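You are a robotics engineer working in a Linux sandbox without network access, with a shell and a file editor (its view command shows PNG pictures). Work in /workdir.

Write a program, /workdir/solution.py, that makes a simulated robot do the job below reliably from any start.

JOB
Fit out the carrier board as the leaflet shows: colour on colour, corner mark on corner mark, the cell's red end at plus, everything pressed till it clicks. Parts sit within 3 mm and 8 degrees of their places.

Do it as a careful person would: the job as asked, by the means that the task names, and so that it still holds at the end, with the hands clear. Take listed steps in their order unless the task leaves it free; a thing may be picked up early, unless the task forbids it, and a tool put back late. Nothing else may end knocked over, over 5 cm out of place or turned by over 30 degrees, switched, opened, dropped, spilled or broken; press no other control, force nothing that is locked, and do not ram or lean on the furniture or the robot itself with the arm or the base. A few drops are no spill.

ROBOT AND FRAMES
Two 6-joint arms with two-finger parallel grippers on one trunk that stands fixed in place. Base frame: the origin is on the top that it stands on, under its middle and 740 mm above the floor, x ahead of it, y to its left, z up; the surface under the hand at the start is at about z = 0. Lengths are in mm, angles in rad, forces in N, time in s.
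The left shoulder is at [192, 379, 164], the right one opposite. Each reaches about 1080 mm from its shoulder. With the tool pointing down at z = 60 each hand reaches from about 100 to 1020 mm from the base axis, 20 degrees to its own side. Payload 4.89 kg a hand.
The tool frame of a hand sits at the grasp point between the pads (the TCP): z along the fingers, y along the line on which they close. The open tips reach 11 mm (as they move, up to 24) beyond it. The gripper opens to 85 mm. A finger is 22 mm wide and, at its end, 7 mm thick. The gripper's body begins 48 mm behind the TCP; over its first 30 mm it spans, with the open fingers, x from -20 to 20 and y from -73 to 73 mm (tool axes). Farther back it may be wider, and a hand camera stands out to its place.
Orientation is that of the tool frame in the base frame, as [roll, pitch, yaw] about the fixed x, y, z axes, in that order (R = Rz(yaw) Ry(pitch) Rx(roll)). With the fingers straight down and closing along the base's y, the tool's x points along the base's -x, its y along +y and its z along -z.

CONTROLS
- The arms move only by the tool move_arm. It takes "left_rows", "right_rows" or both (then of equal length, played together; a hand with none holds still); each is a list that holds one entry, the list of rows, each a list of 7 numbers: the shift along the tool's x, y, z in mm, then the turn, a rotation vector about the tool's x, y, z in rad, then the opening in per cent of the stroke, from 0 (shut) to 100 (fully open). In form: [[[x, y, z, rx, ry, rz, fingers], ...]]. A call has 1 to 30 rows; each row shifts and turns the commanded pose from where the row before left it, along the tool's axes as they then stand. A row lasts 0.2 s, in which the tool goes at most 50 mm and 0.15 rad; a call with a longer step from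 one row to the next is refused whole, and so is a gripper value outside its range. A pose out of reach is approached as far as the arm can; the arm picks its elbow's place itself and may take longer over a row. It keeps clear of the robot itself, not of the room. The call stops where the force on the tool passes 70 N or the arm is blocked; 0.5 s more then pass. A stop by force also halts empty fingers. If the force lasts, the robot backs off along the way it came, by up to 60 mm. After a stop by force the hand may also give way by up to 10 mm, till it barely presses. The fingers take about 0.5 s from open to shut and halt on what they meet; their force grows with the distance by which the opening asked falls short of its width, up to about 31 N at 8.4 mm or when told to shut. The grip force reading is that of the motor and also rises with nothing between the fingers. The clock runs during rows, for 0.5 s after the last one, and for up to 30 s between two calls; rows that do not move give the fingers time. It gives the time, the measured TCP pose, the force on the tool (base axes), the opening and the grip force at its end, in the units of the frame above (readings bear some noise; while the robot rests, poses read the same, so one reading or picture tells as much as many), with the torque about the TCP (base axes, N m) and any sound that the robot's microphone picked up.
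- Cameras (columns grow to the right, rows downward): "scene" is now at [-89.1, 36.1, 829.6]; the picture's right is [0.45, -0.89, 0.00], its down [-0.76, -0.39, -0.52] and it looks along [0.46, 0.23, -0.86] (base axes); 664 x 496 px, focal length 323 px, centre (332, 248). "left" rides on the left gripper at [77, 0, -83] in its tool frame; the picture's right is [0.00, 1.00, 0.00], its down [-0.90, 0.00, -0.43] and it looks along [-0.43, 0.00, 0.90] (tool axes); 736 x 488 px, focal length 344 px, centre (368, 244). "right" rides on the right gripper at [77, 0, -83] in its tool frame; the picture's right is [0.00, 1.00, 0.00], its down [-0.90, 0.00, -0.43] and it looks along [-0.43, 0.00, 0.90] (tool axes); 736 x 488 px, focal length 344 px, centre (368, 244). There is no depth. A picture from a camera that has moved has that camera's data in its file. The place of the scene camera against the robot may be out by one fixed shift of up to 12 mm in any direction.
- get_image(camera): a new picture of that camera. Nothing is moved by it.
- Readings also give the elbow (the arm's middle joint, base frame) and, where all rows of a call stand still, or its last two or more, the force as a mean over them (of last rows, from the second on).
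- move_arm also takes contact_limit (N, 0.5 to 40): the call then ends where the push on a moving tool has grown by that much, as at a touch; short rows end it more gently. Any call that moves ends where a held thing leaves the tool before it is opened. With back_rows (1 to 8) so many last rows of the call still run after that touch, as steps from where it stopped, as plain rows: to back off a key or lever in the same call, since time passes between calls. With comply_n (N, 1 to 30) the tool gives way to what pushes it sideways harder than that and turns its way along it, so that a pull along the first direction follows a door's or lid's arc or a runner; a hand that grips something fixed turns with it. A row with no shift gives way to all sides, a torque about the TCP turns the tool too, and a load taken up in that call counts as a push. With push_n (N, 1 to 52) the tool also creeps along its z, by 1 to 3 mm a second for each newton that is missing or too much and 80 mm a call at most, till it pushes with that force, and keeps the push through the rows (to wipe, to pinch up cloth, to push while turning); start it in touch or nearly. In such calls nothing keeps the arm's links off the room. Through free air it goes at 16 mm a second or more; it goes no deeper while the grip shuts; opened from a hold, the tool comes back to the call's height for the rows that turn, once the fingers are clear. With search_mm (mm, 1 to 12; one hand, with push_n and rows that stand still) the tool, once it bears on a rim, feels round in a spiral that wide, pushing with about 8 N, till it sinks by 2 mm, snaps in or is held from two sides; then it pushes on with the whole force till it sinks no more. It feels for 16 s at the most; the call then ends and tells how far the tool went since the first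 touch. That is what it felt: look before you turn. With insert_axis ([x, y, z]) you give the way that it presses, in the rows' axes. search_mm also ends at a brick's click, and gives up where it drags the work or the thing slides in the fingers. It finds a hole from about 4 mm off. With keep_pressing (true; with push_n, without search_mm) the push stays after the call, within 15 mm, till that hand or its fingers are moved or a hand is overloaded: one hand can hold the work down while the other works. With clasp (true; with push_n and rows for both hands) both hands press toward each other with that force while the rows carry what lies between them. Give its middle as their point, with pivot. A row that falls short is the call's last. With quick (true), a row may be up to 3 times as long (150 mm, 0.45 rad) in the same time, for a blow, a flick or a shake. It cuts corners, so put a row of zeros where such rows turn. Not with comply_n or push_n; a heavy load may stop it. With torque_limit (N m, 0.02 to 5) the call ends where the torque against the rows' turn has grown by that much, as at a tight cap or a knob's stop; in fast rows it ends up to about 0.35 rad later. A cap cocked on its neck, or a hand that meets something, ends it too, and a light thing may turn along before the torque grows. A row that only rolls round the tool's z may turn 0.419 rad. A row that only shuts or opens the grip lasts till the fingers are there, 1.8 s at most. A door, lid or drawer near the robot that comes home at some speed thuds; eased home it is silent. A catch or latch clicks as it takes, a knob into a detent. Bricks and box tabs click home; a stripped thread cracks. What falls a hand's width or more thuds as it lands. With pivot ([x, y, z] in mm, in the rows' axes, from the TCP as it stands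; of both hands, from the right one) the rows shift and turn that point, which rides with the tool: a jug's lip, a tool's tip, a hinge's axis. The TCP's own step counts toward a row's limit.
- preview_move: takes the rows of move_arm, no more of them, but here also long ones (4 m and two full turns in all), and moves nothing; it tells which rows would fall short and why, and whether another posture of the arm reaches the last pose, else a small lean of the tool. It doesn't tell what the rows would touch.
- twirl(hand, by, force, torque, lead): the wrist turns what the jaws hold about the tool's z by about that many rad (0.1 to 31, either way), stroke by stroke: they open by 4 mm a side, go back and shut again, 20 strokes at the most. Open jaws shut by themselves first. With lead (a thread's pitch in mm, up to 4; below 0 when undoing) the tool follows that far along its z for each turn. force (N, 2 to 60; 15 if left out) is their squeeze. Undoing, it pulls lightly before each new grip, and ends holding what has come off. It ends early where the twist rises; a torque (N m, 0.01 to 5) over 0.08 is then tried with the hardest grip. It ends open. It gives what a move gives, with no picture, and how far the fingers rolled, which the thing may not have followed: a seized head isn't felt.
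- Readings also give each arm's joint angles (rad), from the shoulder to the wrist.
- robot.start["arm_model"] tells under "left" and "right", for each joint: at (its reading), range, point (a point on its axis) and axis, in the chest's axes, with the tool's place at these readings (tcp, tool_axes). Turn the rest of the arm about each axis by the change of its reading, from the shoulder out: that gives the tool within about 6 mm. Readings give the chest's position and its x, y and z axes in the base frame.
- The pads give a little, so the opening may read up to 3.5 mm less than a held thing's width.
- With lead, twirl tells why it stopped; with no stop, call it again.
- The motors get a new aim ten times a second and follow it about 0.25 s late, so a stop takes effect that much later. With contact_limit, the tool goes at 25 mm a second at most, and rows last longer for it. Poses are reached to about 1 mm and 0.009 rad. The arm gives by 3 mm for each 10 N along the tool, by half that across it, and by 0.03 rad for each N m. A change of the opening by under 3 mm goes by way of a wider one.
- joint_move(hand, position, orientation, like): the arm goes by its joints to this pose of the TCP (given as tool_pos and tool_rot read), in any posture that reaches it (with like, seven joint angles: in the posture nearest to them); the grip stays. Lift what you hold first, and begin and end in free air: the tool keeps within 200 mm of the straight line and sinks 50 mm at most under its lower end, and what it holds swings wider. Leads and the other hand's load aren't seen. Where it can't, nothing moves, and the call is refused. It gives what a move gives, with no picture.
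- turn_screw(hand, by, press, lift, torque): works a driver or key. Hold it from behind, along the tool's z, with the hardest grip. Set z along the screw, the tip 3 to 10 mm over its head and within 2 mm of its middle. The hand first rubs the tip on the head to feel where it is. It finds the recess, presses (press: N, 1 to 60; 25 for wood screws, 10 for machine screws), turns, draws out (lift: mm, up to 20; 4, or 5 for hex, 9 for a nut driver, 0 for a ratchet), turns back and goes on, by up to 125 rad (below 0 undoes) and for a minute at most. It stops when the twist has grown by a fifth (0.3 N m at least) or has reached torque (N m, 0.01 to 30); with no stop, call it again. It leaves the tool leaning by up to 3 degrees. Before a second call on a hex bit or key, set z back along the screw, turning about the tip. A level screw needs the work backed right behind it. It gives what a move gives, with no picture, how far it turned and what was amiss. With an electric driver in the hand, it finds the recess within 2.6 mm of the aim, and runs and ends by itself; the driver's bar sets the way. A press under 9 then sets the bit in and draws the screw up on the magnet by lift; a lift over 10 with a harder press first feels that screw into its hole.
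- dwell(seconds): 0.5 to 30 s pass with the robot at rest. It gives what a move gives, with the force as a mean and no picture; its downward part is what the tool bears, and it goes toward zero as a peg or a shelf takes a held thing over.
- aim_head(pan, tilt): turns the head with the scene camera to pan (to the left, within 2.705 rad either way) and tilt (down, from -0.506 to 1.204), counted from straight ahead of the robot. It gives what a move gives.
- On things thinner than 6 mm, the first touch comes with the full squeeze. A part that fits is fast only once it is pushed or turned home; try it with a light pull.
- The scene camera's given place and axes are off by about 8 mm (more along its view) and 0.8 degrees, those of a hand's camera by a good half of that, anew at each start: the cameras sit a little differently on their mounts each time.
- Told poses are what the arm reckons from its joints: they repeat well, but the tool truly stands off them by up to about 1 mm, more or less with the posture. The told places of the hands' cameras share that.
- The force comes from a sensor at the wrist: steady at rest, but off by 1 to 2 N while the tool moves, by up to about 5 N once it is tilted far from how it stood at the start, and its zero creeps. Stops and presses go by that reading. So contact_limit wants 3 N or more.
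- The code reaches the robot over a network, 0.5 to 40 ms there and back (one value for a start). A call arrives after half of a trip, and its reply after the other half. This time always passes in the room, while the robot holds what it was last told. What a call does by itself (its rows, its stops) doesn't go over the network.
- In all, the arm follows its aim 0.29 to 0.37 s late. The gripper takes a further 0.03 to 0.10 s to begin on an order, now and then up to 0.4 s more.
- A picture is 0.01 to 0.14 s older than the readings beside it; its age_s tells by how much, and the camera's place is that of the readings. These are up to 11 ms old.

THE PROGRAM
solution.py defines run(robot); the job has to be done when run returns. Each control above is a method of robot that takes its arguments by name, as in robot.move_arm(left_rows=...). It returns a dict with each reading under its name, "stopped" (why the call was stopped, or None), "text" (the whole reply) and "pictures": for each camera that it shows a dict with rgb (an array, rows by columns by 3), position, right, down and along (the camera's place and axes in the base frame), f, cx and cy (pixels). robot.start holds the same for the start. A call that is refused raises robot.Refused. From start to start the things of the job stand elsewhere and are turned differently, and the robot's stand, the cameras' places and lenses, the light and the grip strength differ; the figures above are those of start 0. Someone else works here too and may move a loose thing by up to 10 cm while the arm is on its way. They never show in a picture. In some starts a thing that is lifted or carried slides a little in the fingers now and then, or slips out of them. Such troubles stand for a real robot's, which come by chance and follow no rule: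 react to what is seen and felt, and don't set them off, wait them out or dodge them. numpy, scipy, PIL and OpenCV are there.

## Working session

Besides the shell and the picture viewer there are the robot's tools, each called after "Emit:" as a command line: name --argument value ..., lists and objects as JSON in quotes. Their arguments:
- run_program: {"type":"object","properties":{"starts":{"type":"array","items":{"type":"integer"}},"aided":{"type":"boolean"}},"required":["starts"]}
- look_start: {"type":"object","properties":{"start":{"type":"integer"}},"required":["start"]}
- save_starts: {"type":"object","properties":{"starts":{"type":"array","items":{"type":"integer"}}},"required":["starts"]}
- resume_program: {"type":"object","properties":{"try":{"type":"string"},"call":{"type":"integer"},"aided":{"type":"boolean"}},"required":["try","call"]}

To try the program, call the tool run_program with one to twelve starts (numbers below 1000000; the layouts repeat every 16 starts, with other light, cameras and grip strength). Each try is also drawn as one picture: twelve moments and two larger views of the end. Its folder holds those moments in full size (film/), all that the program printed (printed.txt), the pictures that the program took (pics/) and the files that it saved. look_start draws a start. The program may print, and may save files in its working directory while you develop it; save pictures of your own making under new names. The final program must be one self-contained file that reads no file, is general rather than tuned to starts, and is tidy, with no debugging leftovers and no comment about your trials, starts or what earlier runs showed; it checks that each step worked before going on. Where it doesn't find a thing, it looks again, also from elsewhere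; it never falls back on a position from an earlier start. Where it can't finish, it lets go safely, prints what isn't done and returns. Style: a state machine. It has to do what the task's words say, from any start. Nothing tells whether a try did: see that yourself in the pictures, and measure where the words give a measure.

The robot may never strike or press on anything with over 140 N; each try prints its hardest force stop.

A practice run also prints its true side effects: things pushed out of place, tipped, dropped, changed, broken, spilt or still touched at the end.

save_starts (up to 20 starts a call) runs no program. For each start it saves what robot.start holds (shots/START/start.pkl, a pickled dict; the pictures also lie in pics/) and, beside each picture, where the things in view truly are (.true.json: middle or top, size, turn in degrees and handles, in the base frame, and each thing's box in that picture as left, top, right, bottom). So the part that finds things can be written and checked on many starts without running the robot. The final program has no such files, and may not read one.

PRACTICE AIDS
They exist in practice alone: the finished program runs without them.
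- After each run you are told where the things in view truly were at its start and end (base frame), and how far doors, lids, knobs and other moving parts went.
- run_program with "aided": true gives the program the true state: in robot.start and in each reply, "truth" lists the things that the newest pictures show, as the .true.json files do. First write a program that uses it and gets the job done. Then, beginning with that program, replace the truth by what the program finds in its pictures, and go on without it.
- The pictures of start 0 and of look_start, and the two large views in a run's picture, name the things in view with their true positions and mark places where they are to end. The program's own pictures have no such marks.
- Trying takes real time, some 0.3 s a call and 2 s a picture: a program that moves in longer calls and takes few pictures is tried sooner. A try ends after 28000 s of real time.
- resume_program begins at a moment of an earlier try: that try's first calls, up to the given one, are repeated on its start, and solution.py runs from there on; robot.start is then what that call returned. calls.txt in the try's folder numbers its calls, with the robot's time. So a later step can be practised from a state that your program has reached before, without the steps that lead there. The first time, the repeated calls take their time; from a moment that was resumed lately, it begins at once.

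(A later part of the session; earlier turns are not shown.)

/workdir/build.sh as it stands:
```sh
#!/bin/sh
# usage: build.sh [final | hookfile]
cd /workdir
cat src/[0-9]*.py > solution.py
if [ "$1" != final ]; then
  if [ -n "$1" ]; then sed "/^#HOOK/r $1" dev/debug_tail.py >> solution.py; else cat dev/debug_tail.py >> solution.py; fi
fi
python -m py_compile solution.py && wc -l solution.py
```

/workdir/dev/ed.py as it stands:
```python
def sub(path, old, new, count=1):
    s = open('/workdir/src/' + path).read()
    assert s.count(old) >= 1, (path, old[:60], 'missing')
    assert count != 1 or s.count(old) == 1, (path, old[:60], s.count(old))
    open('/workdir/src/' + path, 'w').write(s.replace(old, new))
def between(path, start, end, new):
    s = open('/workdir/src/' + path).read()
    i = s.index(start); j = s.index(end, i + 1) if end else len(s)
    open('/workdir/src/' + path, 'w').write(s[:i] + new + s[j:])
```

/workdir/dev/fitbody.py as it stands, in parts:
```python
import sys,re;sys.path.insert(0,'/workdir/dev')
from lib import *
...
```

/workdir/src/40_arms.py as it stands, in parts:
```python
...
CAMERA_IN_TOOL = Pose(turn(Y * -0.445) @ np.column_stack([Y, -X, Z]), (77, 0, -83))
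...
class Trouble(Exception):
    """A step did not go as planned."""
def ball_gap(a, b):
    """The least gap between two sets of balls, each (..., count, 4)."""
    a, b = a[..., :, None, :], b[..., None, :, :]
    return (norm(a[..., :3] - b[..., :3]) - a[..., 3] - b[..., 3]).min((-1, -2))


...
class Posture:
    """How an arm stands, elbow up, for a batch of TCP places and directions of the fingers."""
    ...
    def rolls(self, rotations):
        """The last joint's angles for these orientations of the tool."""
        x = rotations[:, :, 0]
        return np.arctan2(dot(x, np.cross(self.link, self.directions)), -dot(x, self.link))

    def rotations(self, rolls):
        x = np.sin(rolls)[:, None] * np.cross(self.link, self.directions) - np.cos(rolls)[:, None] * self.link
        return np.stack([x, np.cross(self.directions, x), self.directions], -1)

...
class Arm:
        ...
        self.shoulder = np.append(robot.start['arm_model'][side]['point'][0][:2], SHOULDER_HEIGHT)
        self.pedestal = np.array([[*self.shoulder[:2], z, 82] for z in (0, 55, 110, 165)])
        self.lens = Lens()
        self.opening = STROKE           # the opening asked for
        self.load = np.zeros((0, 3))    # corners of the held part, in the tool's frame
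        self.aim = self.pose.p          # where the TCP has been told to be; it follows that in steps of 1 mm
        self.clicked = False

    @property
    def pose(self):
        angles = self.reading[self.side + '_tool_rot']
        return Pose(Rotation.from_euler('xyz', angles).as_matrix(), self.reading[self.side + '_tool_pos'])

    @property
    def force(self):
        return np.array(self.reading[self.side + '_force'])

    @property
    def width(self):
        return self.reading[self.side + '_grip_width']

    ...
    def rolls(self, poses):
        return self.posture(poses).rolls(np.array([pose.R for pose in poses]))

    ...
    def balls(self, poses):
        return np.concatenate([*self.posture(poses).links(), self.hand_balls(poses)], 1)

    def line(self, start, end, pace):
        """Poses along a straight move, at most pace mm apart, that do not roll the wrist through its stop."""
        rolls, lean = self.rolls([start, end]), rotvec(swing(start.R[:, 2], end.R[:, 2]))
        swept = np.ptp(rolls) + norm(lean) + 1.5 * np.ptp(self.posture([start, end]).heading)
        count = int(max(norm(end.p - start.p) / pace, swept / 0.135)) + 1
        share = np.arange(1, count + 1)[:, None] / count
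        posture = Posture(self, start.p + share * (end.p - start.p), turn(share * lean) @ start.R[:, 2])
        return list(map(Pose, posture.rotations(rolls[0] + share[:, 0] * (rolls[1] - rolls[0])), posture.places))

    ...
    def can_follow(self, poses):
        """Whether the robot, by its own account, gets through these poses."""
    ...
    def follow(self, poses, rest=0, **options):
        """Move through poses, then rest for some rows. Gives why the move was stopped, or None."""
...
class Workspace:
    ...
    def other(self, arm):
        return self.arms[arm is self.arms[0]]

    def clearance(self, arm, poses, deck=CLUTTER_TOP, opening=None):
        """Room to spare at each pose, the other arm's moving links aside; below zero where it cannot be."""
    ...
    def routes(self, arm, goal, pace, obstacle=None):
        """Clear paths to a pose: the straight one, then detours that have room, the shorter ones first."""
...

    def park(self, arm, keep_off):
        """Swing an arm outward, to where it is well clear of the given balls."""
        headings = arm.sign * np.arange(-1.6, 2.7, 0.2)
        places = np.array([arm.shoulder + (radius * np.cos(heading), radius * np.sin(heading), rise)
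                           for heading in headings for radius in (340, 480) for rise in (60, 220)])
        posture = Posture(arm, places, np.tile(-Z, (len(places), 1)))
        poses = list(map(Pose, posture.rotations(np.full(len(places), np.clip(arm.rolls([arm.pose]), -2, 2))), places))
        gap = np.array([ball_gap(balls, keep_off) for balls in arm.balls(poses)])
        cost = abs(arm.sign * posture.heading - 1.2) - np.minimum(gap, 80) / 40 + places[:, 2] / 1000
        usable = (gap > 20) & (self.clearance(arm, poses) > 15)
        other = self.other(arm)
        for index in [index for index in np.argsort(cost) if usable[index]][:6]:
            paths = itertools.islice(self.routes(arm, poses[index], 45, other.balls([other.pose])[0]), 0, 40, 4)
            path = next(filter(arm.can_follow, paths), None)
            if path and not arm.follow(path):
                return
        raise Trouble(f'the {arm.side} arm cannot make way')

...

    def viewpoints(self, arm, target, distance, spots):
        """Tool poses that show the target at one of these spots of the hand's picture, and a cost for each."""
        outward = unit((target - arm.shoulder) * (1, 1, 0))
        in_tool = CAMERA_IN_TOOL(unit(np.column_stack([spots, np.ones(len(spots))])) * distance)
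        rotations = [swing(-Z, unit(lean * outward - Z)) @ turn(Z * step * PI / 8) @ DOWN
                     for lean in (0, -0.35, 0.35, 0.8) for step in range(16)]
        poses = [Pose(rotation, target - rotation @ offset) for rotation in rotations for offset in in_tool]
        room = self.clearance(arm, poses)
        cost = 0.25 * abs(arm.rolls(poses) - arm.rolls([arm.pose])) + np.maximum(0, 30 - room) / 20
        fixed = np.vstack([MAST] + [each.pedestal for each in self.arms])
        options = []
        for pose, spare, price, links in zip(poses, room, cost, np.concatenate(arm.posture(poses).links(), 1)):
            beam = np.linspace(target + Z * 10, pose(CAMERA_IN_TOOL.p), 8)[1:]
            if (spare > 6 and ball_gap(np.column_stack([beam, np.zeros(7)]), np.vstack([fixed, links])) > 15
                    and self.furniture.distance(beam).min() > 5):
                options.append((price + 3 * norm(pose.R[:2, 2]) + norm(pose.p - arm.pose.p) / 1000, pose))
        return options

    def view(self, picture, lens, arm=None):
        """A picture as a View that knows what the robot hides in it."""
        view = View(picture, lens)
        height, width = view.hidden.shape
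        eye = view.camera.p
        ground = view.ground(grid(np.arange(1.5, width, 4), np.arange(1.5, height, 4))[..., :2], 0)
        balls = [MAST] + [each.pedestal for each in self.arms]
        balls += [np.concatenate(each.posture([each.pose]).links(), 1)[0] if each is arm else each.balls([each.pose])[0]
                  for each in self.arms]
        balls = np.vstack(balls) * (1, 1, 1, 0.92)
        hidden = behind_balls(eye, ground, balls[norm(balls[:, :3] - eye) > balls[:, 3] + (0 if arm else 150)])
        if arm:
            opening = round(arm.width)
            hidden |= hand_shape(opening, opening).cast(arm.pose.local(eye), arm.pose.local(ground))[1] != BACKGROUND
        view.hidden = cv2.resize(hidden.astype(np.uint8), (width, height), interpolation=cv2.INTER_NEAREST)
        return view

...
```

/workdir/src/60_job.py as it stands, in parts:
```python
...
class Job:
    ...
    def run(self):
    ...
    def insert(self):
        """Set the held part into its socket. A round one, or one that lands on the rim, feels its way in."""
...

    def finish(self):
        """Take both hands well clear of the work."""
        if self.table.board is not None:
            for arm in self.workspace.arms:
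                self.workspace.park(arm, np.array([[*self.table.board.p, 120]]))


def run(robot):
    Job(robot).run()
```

```bash
cd /workdir && cat dev/debug_tail.py dev/ed.py dev/press.sh dev/f.sh dev/sum.sh; cat dev/mock.py | head -60; sed -n '/^class Kind/,$p' src/20_shapes.py | head -120
```

```text
# ======== development wrapper (not part of the final program) ========
import pickle as _pk, sys as _sys, time as _time, traceback as _tb
_LOG = open('log.txt', 'w')
_S = dict(t=0.0, n=0, truth={}, state='', job=None, last=[])
_NAMES = {'blue disp':'display','black pro':'processor','teal radi':'radio','red pulse':'pulse sensor','purple mo':'motion sensor','grey buzz':'buzzer','orange vi':'motor','yellow cl':'clock','white cha':'charger','green ter':'terminal block','knurled s':'knob','green but':'green cap','blue butt':'blue cap','yellow bu':'yellow cap','red butto':'red cap','blue lith':'cell'}
np.set_printoptions(precision=1, suppress=True, linewidth=200)
def _log(*a):
    _LOG.write(' '.join(str(x) for x in a) + '\n'); _LOG.flush()
_print = print
def print(*a):
    _log('PRINT', *a)
    _S['p'] = _S.get('p', 0) + 1
    if not str(a[0]).startswith('Not done') and _S['p'] < 9: _print(f"[{_S['n']}]", *[str(x)[:110] for x in a])
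def _fmt(v):
    if isinstance(v, Pose): return f'<{v.p} y{np.degrees(v.yaw):.1f} t{np.degrees(v.tilt):.1f}>'
    if isinstance(v, (float, np.floating)): return f'{v:.2f}'
    if isinstance(v, Sighting): return f'{v.kind.name}:{v.score:.2f}{_fmt(v.pose)}'
    return str(v)
def _err(kind, pose):
    c = pose(kind.shape.centre)
    ts = [t for t in _S['last'] if _NAMES.get(t['name'][:9]) == kind.name]
    if not ts: return 'truth?'
    t = min(ts, key=lambda t: norm(c - t['centre']))
    low = pose(kind.shape.points)[:, 2].min()
    return f"ERR {np.append((c - t['centre'])[:2], low - t['foot_top_z'][0])} yaw {np.degrees(wrap(pose.yaw - np.radians(t['yaw']))) if kind.shape.axis is not Z else 0:.1f} tt {t['tilt']}"
class _Proxy:
    def __init__(s, r): s.r = r; s.start = r.start; s.Refused = r.Refused
    def __getattr__(s, name):
        def call(**kw):
            d = getattr(s.r, name)(**kw); _S['n'] += 1; _S['t'] = d.get('t', _S['t'])
            if name == 'move_arm':
                side = 'left' if 'left_rows' in kw else 'right'; rows = kw[side + '_rows'][0]
                odd = [l.replace('the force on the tool changed by as much as was asked', 'touch').split('; the commanded')[0][:170] for l in d['text'].split('\n') if not l.startswith(('left_', 'right_', 'chest', 'head', 't:', 'left joints', 'right joints', 'stops so far'))]
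                _log(f"   {_S['n']} {side[0]} n{len(rows)}", np.array(d[side + '_tool_pos']), 'F', np.array(d[side + '_force']), f"w{d[side + '_grip_width']:.1f}/{rows[-1][6] * .85:.1f} g{d[side + '_grip_force']:.0f}", {k: v for k, v in kw.items() if 'rows' not in k and 'axis' not in k} or '', *odd)
            elif name == 'preview_move' and 'fall short' in d['text']: _log(f"   {_S['n']} PREVIEW", d['text'][d['text'].find('('):][:100])
            elif name == 'get_image':
                _S['last'] = d.get('truth') or []; _log(f"   {_S['n']} picture {kw['camera']}")
            return d
        return call
_view = Workspace.view
def _logview(self, picture, lens, arm=None):
    v = _view(self, picture, lens, arm); j = _S['job']
    _pk.dump(dict(picture={**picture, 'rgb': cv2.imencode('.jpg', picture['rgb'], [cv2.IMWRITE_JPEG_QUALITY, 98, cv2.IMWRITE_JPEG_SAMPLING_FACTOR, cv2.IMWRITE_JPEG_SAMPLING_FACTOR_444])[1]}, side=arm.side if arm else 'scene', hidden=v.hidden[::4, ::4].copy(), truth=_S['last'], state=_S['state'],
                  step=STEPS.index(j.step) if j.step else None, fitted=[STEPS.index(s) for s in j.table.fitted], tool=arm and (arm.pose.R, arm.pose.p), width=arm and arm.width, held=j.held and (j.held.R, j.held.p),
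                  board=j.table.board and (j.table.board.R, j.table.board.p)), open(f"v{_S['n']:04d}.pkl", 'wb'))
    return v
Workspace.view = _logview
def _save(j):
    P = lambda p: p and (p.R, p.p)
    _pk.dump(dict(lens={a.side: (a.lens.mount.R, a.lens.mount.p, a.lens.balance) for a in j.workspace.arms}, leaflet=P(j.table.leaflet), board=P(j.table.board), trays=[P(t) for t in j.table.trays]), open('world.pkl', 'wb'))
def _wrap(name):
    f = getattr(Job, name)
    def g(self):
        _S['state'] = name; t0 = _time.process_time(); loc = {}
        _log(f"{name} [{self.kind.name if self.kind else ''}] t={_S['t']}")
        def tracer(frame, event, arg):
            if frame.f_code is not f.__code__: return None
            frame.f_trace_lines = False
            def ret(frame, event, arg):
                if event == 'return': loc.update(frame.f_locals)
                return ret
            _sys.settrace(lambda *a: None)
            return ret
        _sys.settrace(tracer)
        try: return f(self)
        finally:
            _sys.settrace(None)
            out = [f'{k}={_fmt(loc[k])}' for k in ('score', 'pose', 'rise', 'short', 'slid', 'foot') if k in loc]
            if name in ('pick', 'align', 'check_seat') and 'part' in loc: out += [_fmt(loc['part']), _err(self.kind, loc['part'])]
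            if name == 'align' and self.held: out += ['moved', self.held(self.kind.shape.centre) - self.plan.grasp.hand.inverse(self.kind.shape.centre), np.degrees(rotvec(self.held.R @ self.plan.grasp.hand.R)), 'home', _fmt(self.home)]
            if name == 'inspect': out += [_fmt(self.sighting), _err(self.kind, self.sighting.pose), 'near', [f'{s.kind.name}:{s.score:.2f}' for s in self.table.sightings if s is not self.sighting and norm(s.centre - self.sighting.centre) < 80]]
            if name == 'choose_grasp' and self.plan: p = self.plan; out += [p.arm.side, 'direct' if p.direct else 'ROUND', f'cost {p.cost:.1f} w{p.grasp.width} open {p.opening} lean {np.degrees(p.grasp.lean):.0f}', p.grasp.hand.inverse(Z * self.kind.hold) - Z * finger_reach(p.grasp.width), _fmt(p.goal)]
            if name == 'learn_cameras': out += [_fmt(self.table.board)] + [(a.lens.mount.p, rotvec(a.lens.mount.R) * 1000, a.lens.balance * 100) for a in self.workspace.arms]
            if name == 'map_table': out += [_fmt(self.table.leaflet), *map(_fmt, self.table.trays)] + ['\n      ' + _fmt(s) for s in sorted(self.table.sightings, key=lambda s: -s.score)[:30]]
            if name in ('learn_cameras', 'map_table'): _save(self)
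            _log(f' ={name}', *out, f'cpu {_time.process_time() - t0:.1f}')
    g.__name__ = name
    setattr(Job, name, g)
for _n, _f in list(vars(Job).items()):
    if callable(_f) and _f.__code__.co_argcount == 1 and _n not in ('run', 'holding', 'further_views', 'listen_anew'): _wrap(_n)
#HOOK
def run(robot):
    t0 = _time.time()
    _S['job'] = job = Job(_Proxy(robot))
    try: job.run()
    except Exception: _log(_tb.format_exc()); _print(_tb.format_exc()[-700:])
    _print('fitted', len(job.table.fitted), 'calls', _S['n'], 'sim', _S['t'], 'real', round(_time.time() - t0), 'cpu', round(_time.process_time()))
def sub(path, old, new, count=1):
    s = open('/workdir/src/' + path).read()
    assert s.count(old) >= 1, (path, old[:60], 'missing')
    assert count != 1 or s.count(old) == 1, (path, old[:60], s.count(old))
    open('/workdir/src/' + path, 'w').write(s.replace(old, new))
def between(path, start, end, new):
    s = open('/workdir/src/' + path).read()
    i = s.index(start); j = s.index(end, i + 1) if end else len(s)
    open('/workdir/src/' + path, 'w').write(s[:i] + new + s[j:])
#!/bin/sh
# per part: insert shortfall, seen tilt, press calls
awk '/^[a-z_]* \[/{st=$1; nm=$2; sub(/\].*/,"",nm); if(st=="insert")k=0} /^   /&&st=="insert"&&/contact/{k++} /^ =insert/{printf "\n%s %s x%d", nm, $2, k} /^   /&&st=="press"&&/push_n/{s=$0; gsub(/  +/," ",s); sub(/.*\] F/,"F",s); sub(/ w.*}/,"",s); sub(/heard: /,"",s); printf " | %s", substr(s,1,50)} /^ =check_seat/{s=$0; gsub(/  +/," ",s); sub(/ cpu.*/,"",s); a=s; sub(/.* t/,"",a); b=s; sub(/> .*/,"",b); z=b; sub(/\] y.*/,"",z); sub(/ $/,"",z); sub(/.* /,"",z); sub(/.* t/,"",b); printf " | %s z%s t%s(%s)", substr($2,7), z, b, a} /^PRINT/{printf "\n%s", substr($0,1,90)}' /workdir/runs/$1/log.txt; echo
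#!/bin/sh
grep -v 'picture\|^[a-z_]* \[\|=find_part\|=recov\|=carry\|=next_step\|=press' | sed "s/  */ /g; s/ cpu [0-9.]*$//; s/{'contact_limit': \([0-9]*\)}/cl\1/; s/stopped in row/STOP/; s/ (\(left\|right\) hand)//; s/hand out of reach, approached as far as the arm can/OOR/; s/, 'comply_n': 2//; s/ near \[.*//" | cut -c1-${1:-165}
#!/bin/sh
grep -v '^   \|^[a-z_]* \[' /workdir/runs/$1*/log.txt | grep -v '=find_part\|=next_step\|=carry\|=recover\|=finish' | sed 's/ cpu [0-9.]*$//; s/  */ /g' | cut -c1-${2:-200}
# kinematic mock: pictures are the start's own (wrong for moved hands); only to catch crashes
import sys, pickle, copy, os, time
import numpy as np
from scipy.spatial.transform import Rotation as Ro
n=int(sys.argv[1])
start=pickle.load(open(f'/workdir/shots/{n}/start.pkl','rb'))
class R:
    class Refused(Exception): pass
    def __init__(s): s.start=start; s.d={k:v for k,v in start.items()}; s.d['text']=''; s.d['stopped']=None
    def move_arm(s,**kw):
        side='left' if 'left_rows' in kw else 'right'
        p=np.array(s.d[side+'_tool_pos'],float); M=Ro.from_euler('xyz',s.d[side+'_tool_rot']).as_matrix()
        for r in kw[side+'_rows'][0]:
            assert np.linalg.norm(r[:3])<=50 and np.linalg.norm(r[3:6])<=.15,r
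            p=p+M@r[:3]; M=M@Ro.from_rotvec(r[3:6]).as_matrix()
        s.d=dict(s.d); s.d[side+'_tool_pos']=list(p); s.d[side+'_tool_rot']=list(Ro.from_matrix(M).as_euler('xyz')); s.d[side+'_grip_width']=r[6]*.85
        return s.d
    def preview_move(s,**kw): return dict(text='')
    def get_image(s,camera):
        pic=dict(start['pictures'][camera])
        if camera!='scene':
            p=np.array(s.d[camera+'_tool_pos'],float); M=Ro.from_euler('xyz',s.d[camera+'_tool_rot']).as_matrix()
            pic.update(position=p+M@[77,0,-83],right=M@[0,1,0],down=M@[-.9,0,-.43],along=M@[-.43,0,.9])
        return dict(s.d,pictures={camera:pic})
os.makedirs('/tmp/mock',exist_ok=True); os.chdir('/tmp/mock')
import runpy
runpy.run_path('/workdir/solution.py')['run'](R())
class Kind:
    """A sort of part. Its shape stands upright on z = 0, turned as it sits on the board."""
    name: str
    shape: Shape
    seat: float         # height of its foot above the board when it is home
    rest: float         # the same when it has been set into its socket but not pressed
    entry: float        # the same when it just clears its socket
    hold: float         # the level at which the fingers bear on it
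    depths: tuple       # how far the fingertips may reach past that level, the best first
    push: float         # a force that is enough to click it home
    deck: float         # the level at which the fingertips press on it
    spread: float = 0   # their opening then; a module rocks in its socket, so it is pressed along both headers


PCB_LOW, PCB_TOP = 9.0, 10.1
ALL_ROUND = np.arange(24) * PI / 12
BOARD_TOP = 18.0


def module(name, paint, width, length, *fittings):
    inset, leg, mark = (0.9, 6.3, 'black') if paint in ('yellow', 'white') else (0.2, 7.5, 'white')
    prisms = [box(0, 0, width, length, PCB_LOW, PCB_TOP, paint),
              box(3 - width / 2, 0, 4, length - 5, 0, PCB_LOW, 'black'),
              box(width / 2 - 3, 0, 4, length - 10, 0, PCB_LOW, 'black'),
              corner_mark(inset - width / 2, length / 2 - inset, leg, PCB_TOP, mark), *fittings]
    return Kind(name, Shape(prisms), 0.4, 5.4, 8.4, 9.3, (5, 3.2, 1.8), 28, PCB_TOP, min(width - 7, 23))


def chip(y, width, length, top, paint):
    return box(0, y, width, length, PCB_TOP, top, paint)


def cap(paint):
    shape = Shape([drum(0, 0, 14, 0, 10, paint), drum(0, 0, 6, -0.05, 0, 'black')], axis=Z, spins=ALL_ROUND)
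    return Kind(paint + ' cap', shape, 4.4, 5.2, 9.5, 7, (4.5, 2.5, 0.5), 15, 10)


def knob():
    prisms = [drum(0, 0, 16, 15, 16, 'silver'), drum(0, 0, 17.6, 0, 15, 'knurl'), drum(0, 0, 6, -0.05, 0, 'black')]
    return Kind('knob', Shape(prisms, axis=Z, spins=ALL_ROUND), 6.7, 8.0, 19.0, 10, (6, 3, 0), 12, 16)


def terminal_block():
    faces = [Pose(turn(Z * yaw) @ turn(X * PI / 2)) for yaw in (0, PI)]
    prisms = [box(0, 0, 20.7, 12.7, 8, 20, 'green'), box(0, 0, 19, 8, 0, 8, 'green')]
    for x in (-7.5, -2.5, 2.5, 7.5):
        prisms += [drum(x, 0, 3.6, 20, 20.1, 'silver'), *map(box(x, 13, 3.2, 4, 6.35, 6.4, 'black').placed, faces)]
    return Kind('terminal block', Shape(prisms, spins=(0, PI)), 0.6, 2.0, 8.4, 14, (4, 1.5, -1), 16, 20)


def cell():
    standing = [drum(0, 0, 14, -24.6, 13.7, 'blue'), drum(0, 0, 14, 13.7, 23.5, 'red'),
                drum(0, 0, 5, 23.5, 24.8, 'silver')]
    prisms = Solid(standing).placed(Pose(turn(Y * PI / 2), Z * 7))
    return Kind('cell', Shape(prisms, axis=X, spins=(0, 0.3, -0.3)), 4.3, 9.0, 16.0, 7, (4, 2.5), 25, 14)


DISPLAY = module('display', 'blue', 42, 46, drum(0, -2, 35.5, PCB_TOP, 12.6, 'black'))
PROCESSOR = module('processor', 'black', 30, 52, chip(6, 18, 22, 13, 'silver'), chip(-22, 8, 6, 13, 'silver'))
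RADIO = module('radio', 'teal', 24, 36, chip(4.2, 12, 15, 13, 'silver'))
PULSE = module('pulse sensor', 'red', 22, 30, chip(0, 9, 12, 12, 'black'))
MOTION = module('motion sensor', 'purple', 22, 24, chip(3, 7, 7, 11.3, 'black'))
BUZZER = module('buzzer', 'grey', 22, 22, drum(0, 0, 12, PCB_TOP, 19, 'black'))
MOTOR = module('motor', 'orange', 22, 28, drum(0, 0, 9.7, PCB_TOP, 13.3, 'silver'))
CLOCK = module('clock', 'yellow', 26, 26, chip(3, 7, 7, 11.3, 'black'), chip(-6, 7.5, 2.6, 13, 'silver'))
CHARGER = module('charger', 'white', 24, 32, chip(3, 7, 7, 11.3, 'black'), chip(-12, 8, 6, 13, 'silver'))
TERMINAL = terminal_block()
KNOB = knob()
CELL = cell()

# The leaflet's steps in their order: each part with its place on the board.
STEPS = [(DISPLAY, 12, 52), (PROCESSOR, -52, 50), (RADIO, -106, 52),
         (PULSE, 116, 52), (MOTION, 70, 52),
         (BUZZER, 116, -6), (MOTOR, 74, -6), (CLOCK, 30, -6), (CHARGER, -106, -6),
         (TERMINAL, -114, -62), (TERMINAL, -76, -62),
         (KNOB, -32, -62), (KNOB, 6, -62),
         (cap('green'), 120, -62), (cap('blue'), 94, -62), (cap('yellow'), 68, -62), (cap('red'), 42, -62),
         (CELL, -38, -6)]


def socket(kind, x, y):
    """What the bare board has at a part's place."""
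    paint = kind.shape.prisms[0].paint
    width, length, _ = kind.shape.high - kind.shape.low
    if kind is TERMINAL:
        return [box(x, y, 23.5, 12.5, 0, 8, 'green'), box(x, y, 19.5, 8.5, 8, 8.05, 'black')]
    if kind is KNOB:
        return [box(x, y, 12.5, 12.5, 0, 6.3, 'silver'), drum(x, y, 5, 6.3, 18.5, 'silver')]
    if kind is CELL:
        clips = [box(x + dx, y + dy, 7, 2.4, 4, 14.3, 'black') for dx in (-18.5, 18.5) for dy in (-8.6, 8.6)]
        return [box(x, y, 58, 20, 0, 4, 'black'), box(x - 28.2, y, 3, 19, 0, 16, 'black'),
                box(x + 28.2, y, 3, 19, 0, 16, 'red'), *clips]
    if kind.shape.axis is not None:
        return [drum(x, y, 22.6, 0, 0.02, 'white'), drum(x, y, 20.2, 0, 0.04, paint),
                box(x, y, 12, 12, 0, 3.5, 'black'), drum(x, y, 5.2, 3.5, 9, 'white')]
    length = np.ptp(kind.shape.prisms[0].top[:, 1])
    return [box(x, y, width + 6.4, length + 6.4, 0, 0.02, 'white'), box(x, y, width + 4, length + 4, 0, 0.04, paint),
            corner_mark(x - width / 2 - 6.2, y + length / 2 + 6.2, 9.2, 0, 'white'),
            box(x + 3 - width / 2, y, 8, length, 0, 7.5, 'black'),
            box(x - 3 + width / 2, y, 8, length - 5, 0, 7.5, 'black')]


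def board_shape(fitted):
    """The carrier board, its origin in the middle of its top, with the parts of these steps on it."""
    prisms = [box(0, 0, 278, 174, -1.6, 0, 'resist'), box(0, 0, 290, 186, -BOARD_TOP, -10, 'silver')]
    for kind, x, y in STEPS:
        prisms += socket(kind, x, y)
    for kind, x, y in fitted:
        prisms += kind.shape.placed(Pose.flat(x, y, kind.seat))
    return Shape(prisms, spacing=4, detail=50)


def tray_shape():
    """A tray: a floor with rounded corners and a thin rim."""
    angle = np.concatenate([(quarter + np.linspace(0, 1, 4)) * PI / 2 for quarter in range(4)])
    outward = np.column_stack([np.cos(angle), np.sin(angle)])
    hubs = np.repeat([[1, 1], [-1, 1], [-1, -1], [1, -1]], 4, axis=0) * [105, 125]
    outer, inner = hubs + 15 * outward, hubs + 12 * outward
    rim = [slab([outer[i - 1], outer[i], inner[i], inner[i - 1]], 0, 12, 'beige') for i in range(len(outer))]
    return Shape([slab(inner, 0, TRAY_FLOOR, 'beige'), *rim], spacing=6, detail=100)
```

```bash
cd /workdir && cat > /tmp/e.py <<'EOF'
import sys; sys.path.insert(0,'/workdir/dev')
from ed import *
between('40_arms.py','    def park(self, arm, keep_off):','    def viewpoints(', '''    def park(self, arm, keep_off, pace=45):
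        """Swing an arm outward, to where it is well clear of the given balls. Gives whether it got there."""
        headings = arm.sign * np.arange(-1.6, 2.7, 0.2)
        places = np.array([arm.shoulder + (radius * np.cos(heading), radius * np.sin(heading), rise)
                           for heading in headings for radius in (340, 480) for rise in (60, 220)])
        posture = Posture(arm, places, np.tile(-Z, (len(places), 1)))
        poses = list(map(Pose, posture.rotations(np.full(len(places), np.clip(arm.rolls([arm.pose]), -2, 2))), places))
        gap = np.array([ball_gap(balls, keep_off) for balls in arm.balls(poses)])
        cost = abs(arm.sign * posture.heading - 1.2) - np.minimum(gap, 80) / 40 + places[:, 2] / 1000
        usable = (gap > 20) & (self.clearance(arm, poses) > 15)
        for index in [index for index in np.argsort(cost) if usable[index]][:6]:
            paths = itertools.islice(self.routes(arm, poses[index], pace, self.other(arm).body), 0, 40, 4)
            path = next(filter(arm.can_follow, paths), None)
            if path and not arm.follow(path):
                return True
        return False

    def make_way(self, arm, poses, sight=None):
        """Get the other arm clear of this one at all these poses, and of its line of sight. Gives whether it is."""
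        swept = arm.balls(poses[::-2]).reshape(-1, 4)
        if sight is not None:
            beam = np.linspace(poses[-1](CAMERA_IN_TOOL.p), sight, 10)
            swept = np.vstack([swept, np.column_stack([beam, np.zeros(10)])])
        return ball_gap(swept, self.other(arm).body) >= 18 or self.park(self.other(arm), swept)

    def travel(self, arm, goal, pace=45, sight=None, may_yield=True):
        """Bring a hand to a pose through free air. Gives why it was stopped, or None."""
        for path in itertools.islice(self.routes(arm, goal, pace), 0, 48, 4):
            if not self.make_way(arm, path, sight):
                if may_yield and self.park(arm, self.other(arm).body, pace):    # it had the other one shut in
                    return self.travel(arm, goal, pace, sight, may_yield=False)
                break
            if arm.can_follow(path):
                return arm.follow(path, rest=2)
        raise Trouble(f'the {arm.side} arm finds no clear way')

''')
sub('40_arms.py','''    def line(self, start, end, pace):''','''    @property
    def body(self):
        return self.balls([self.pose])[0]

    def line(self, start, end, pace):''')
sub('40_arms.py','''[0] if each is arm else each.balls([each.pose])[0]
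                  for each in self.arms]''','''[0] if each is arm else each.body
                  for each in self.arms]''')
between('60_job.py','    def finish(self):','def run(robot):','''    def finish(self):
        """Take both hands well clear of the work."""
        if self.table.board is not None:
            work = np.array([[*self.table.board.p, 120]])
            for arm in [arm for arm in self.workspace.arms if not self.workspace.park(arm, work)]:
                self.workspace.park(arm, work)


''')
EOF
python /tmp/e.py && ./build.sh && timeout 500 python dev/mock.py 3 2>&1 | tail -5; ls runs | tail -3; df -h /workdir | tail -1
```

```text
1993 solution.py
[56] learn_cameras: the left camera's pictures of the board do not agree
fitted 0 calls 60 sim 0.0 real 23 cpu 32
019_start6
019_start7
020_start3
/dev/vda        252G  3.5G   78G   5% /
```

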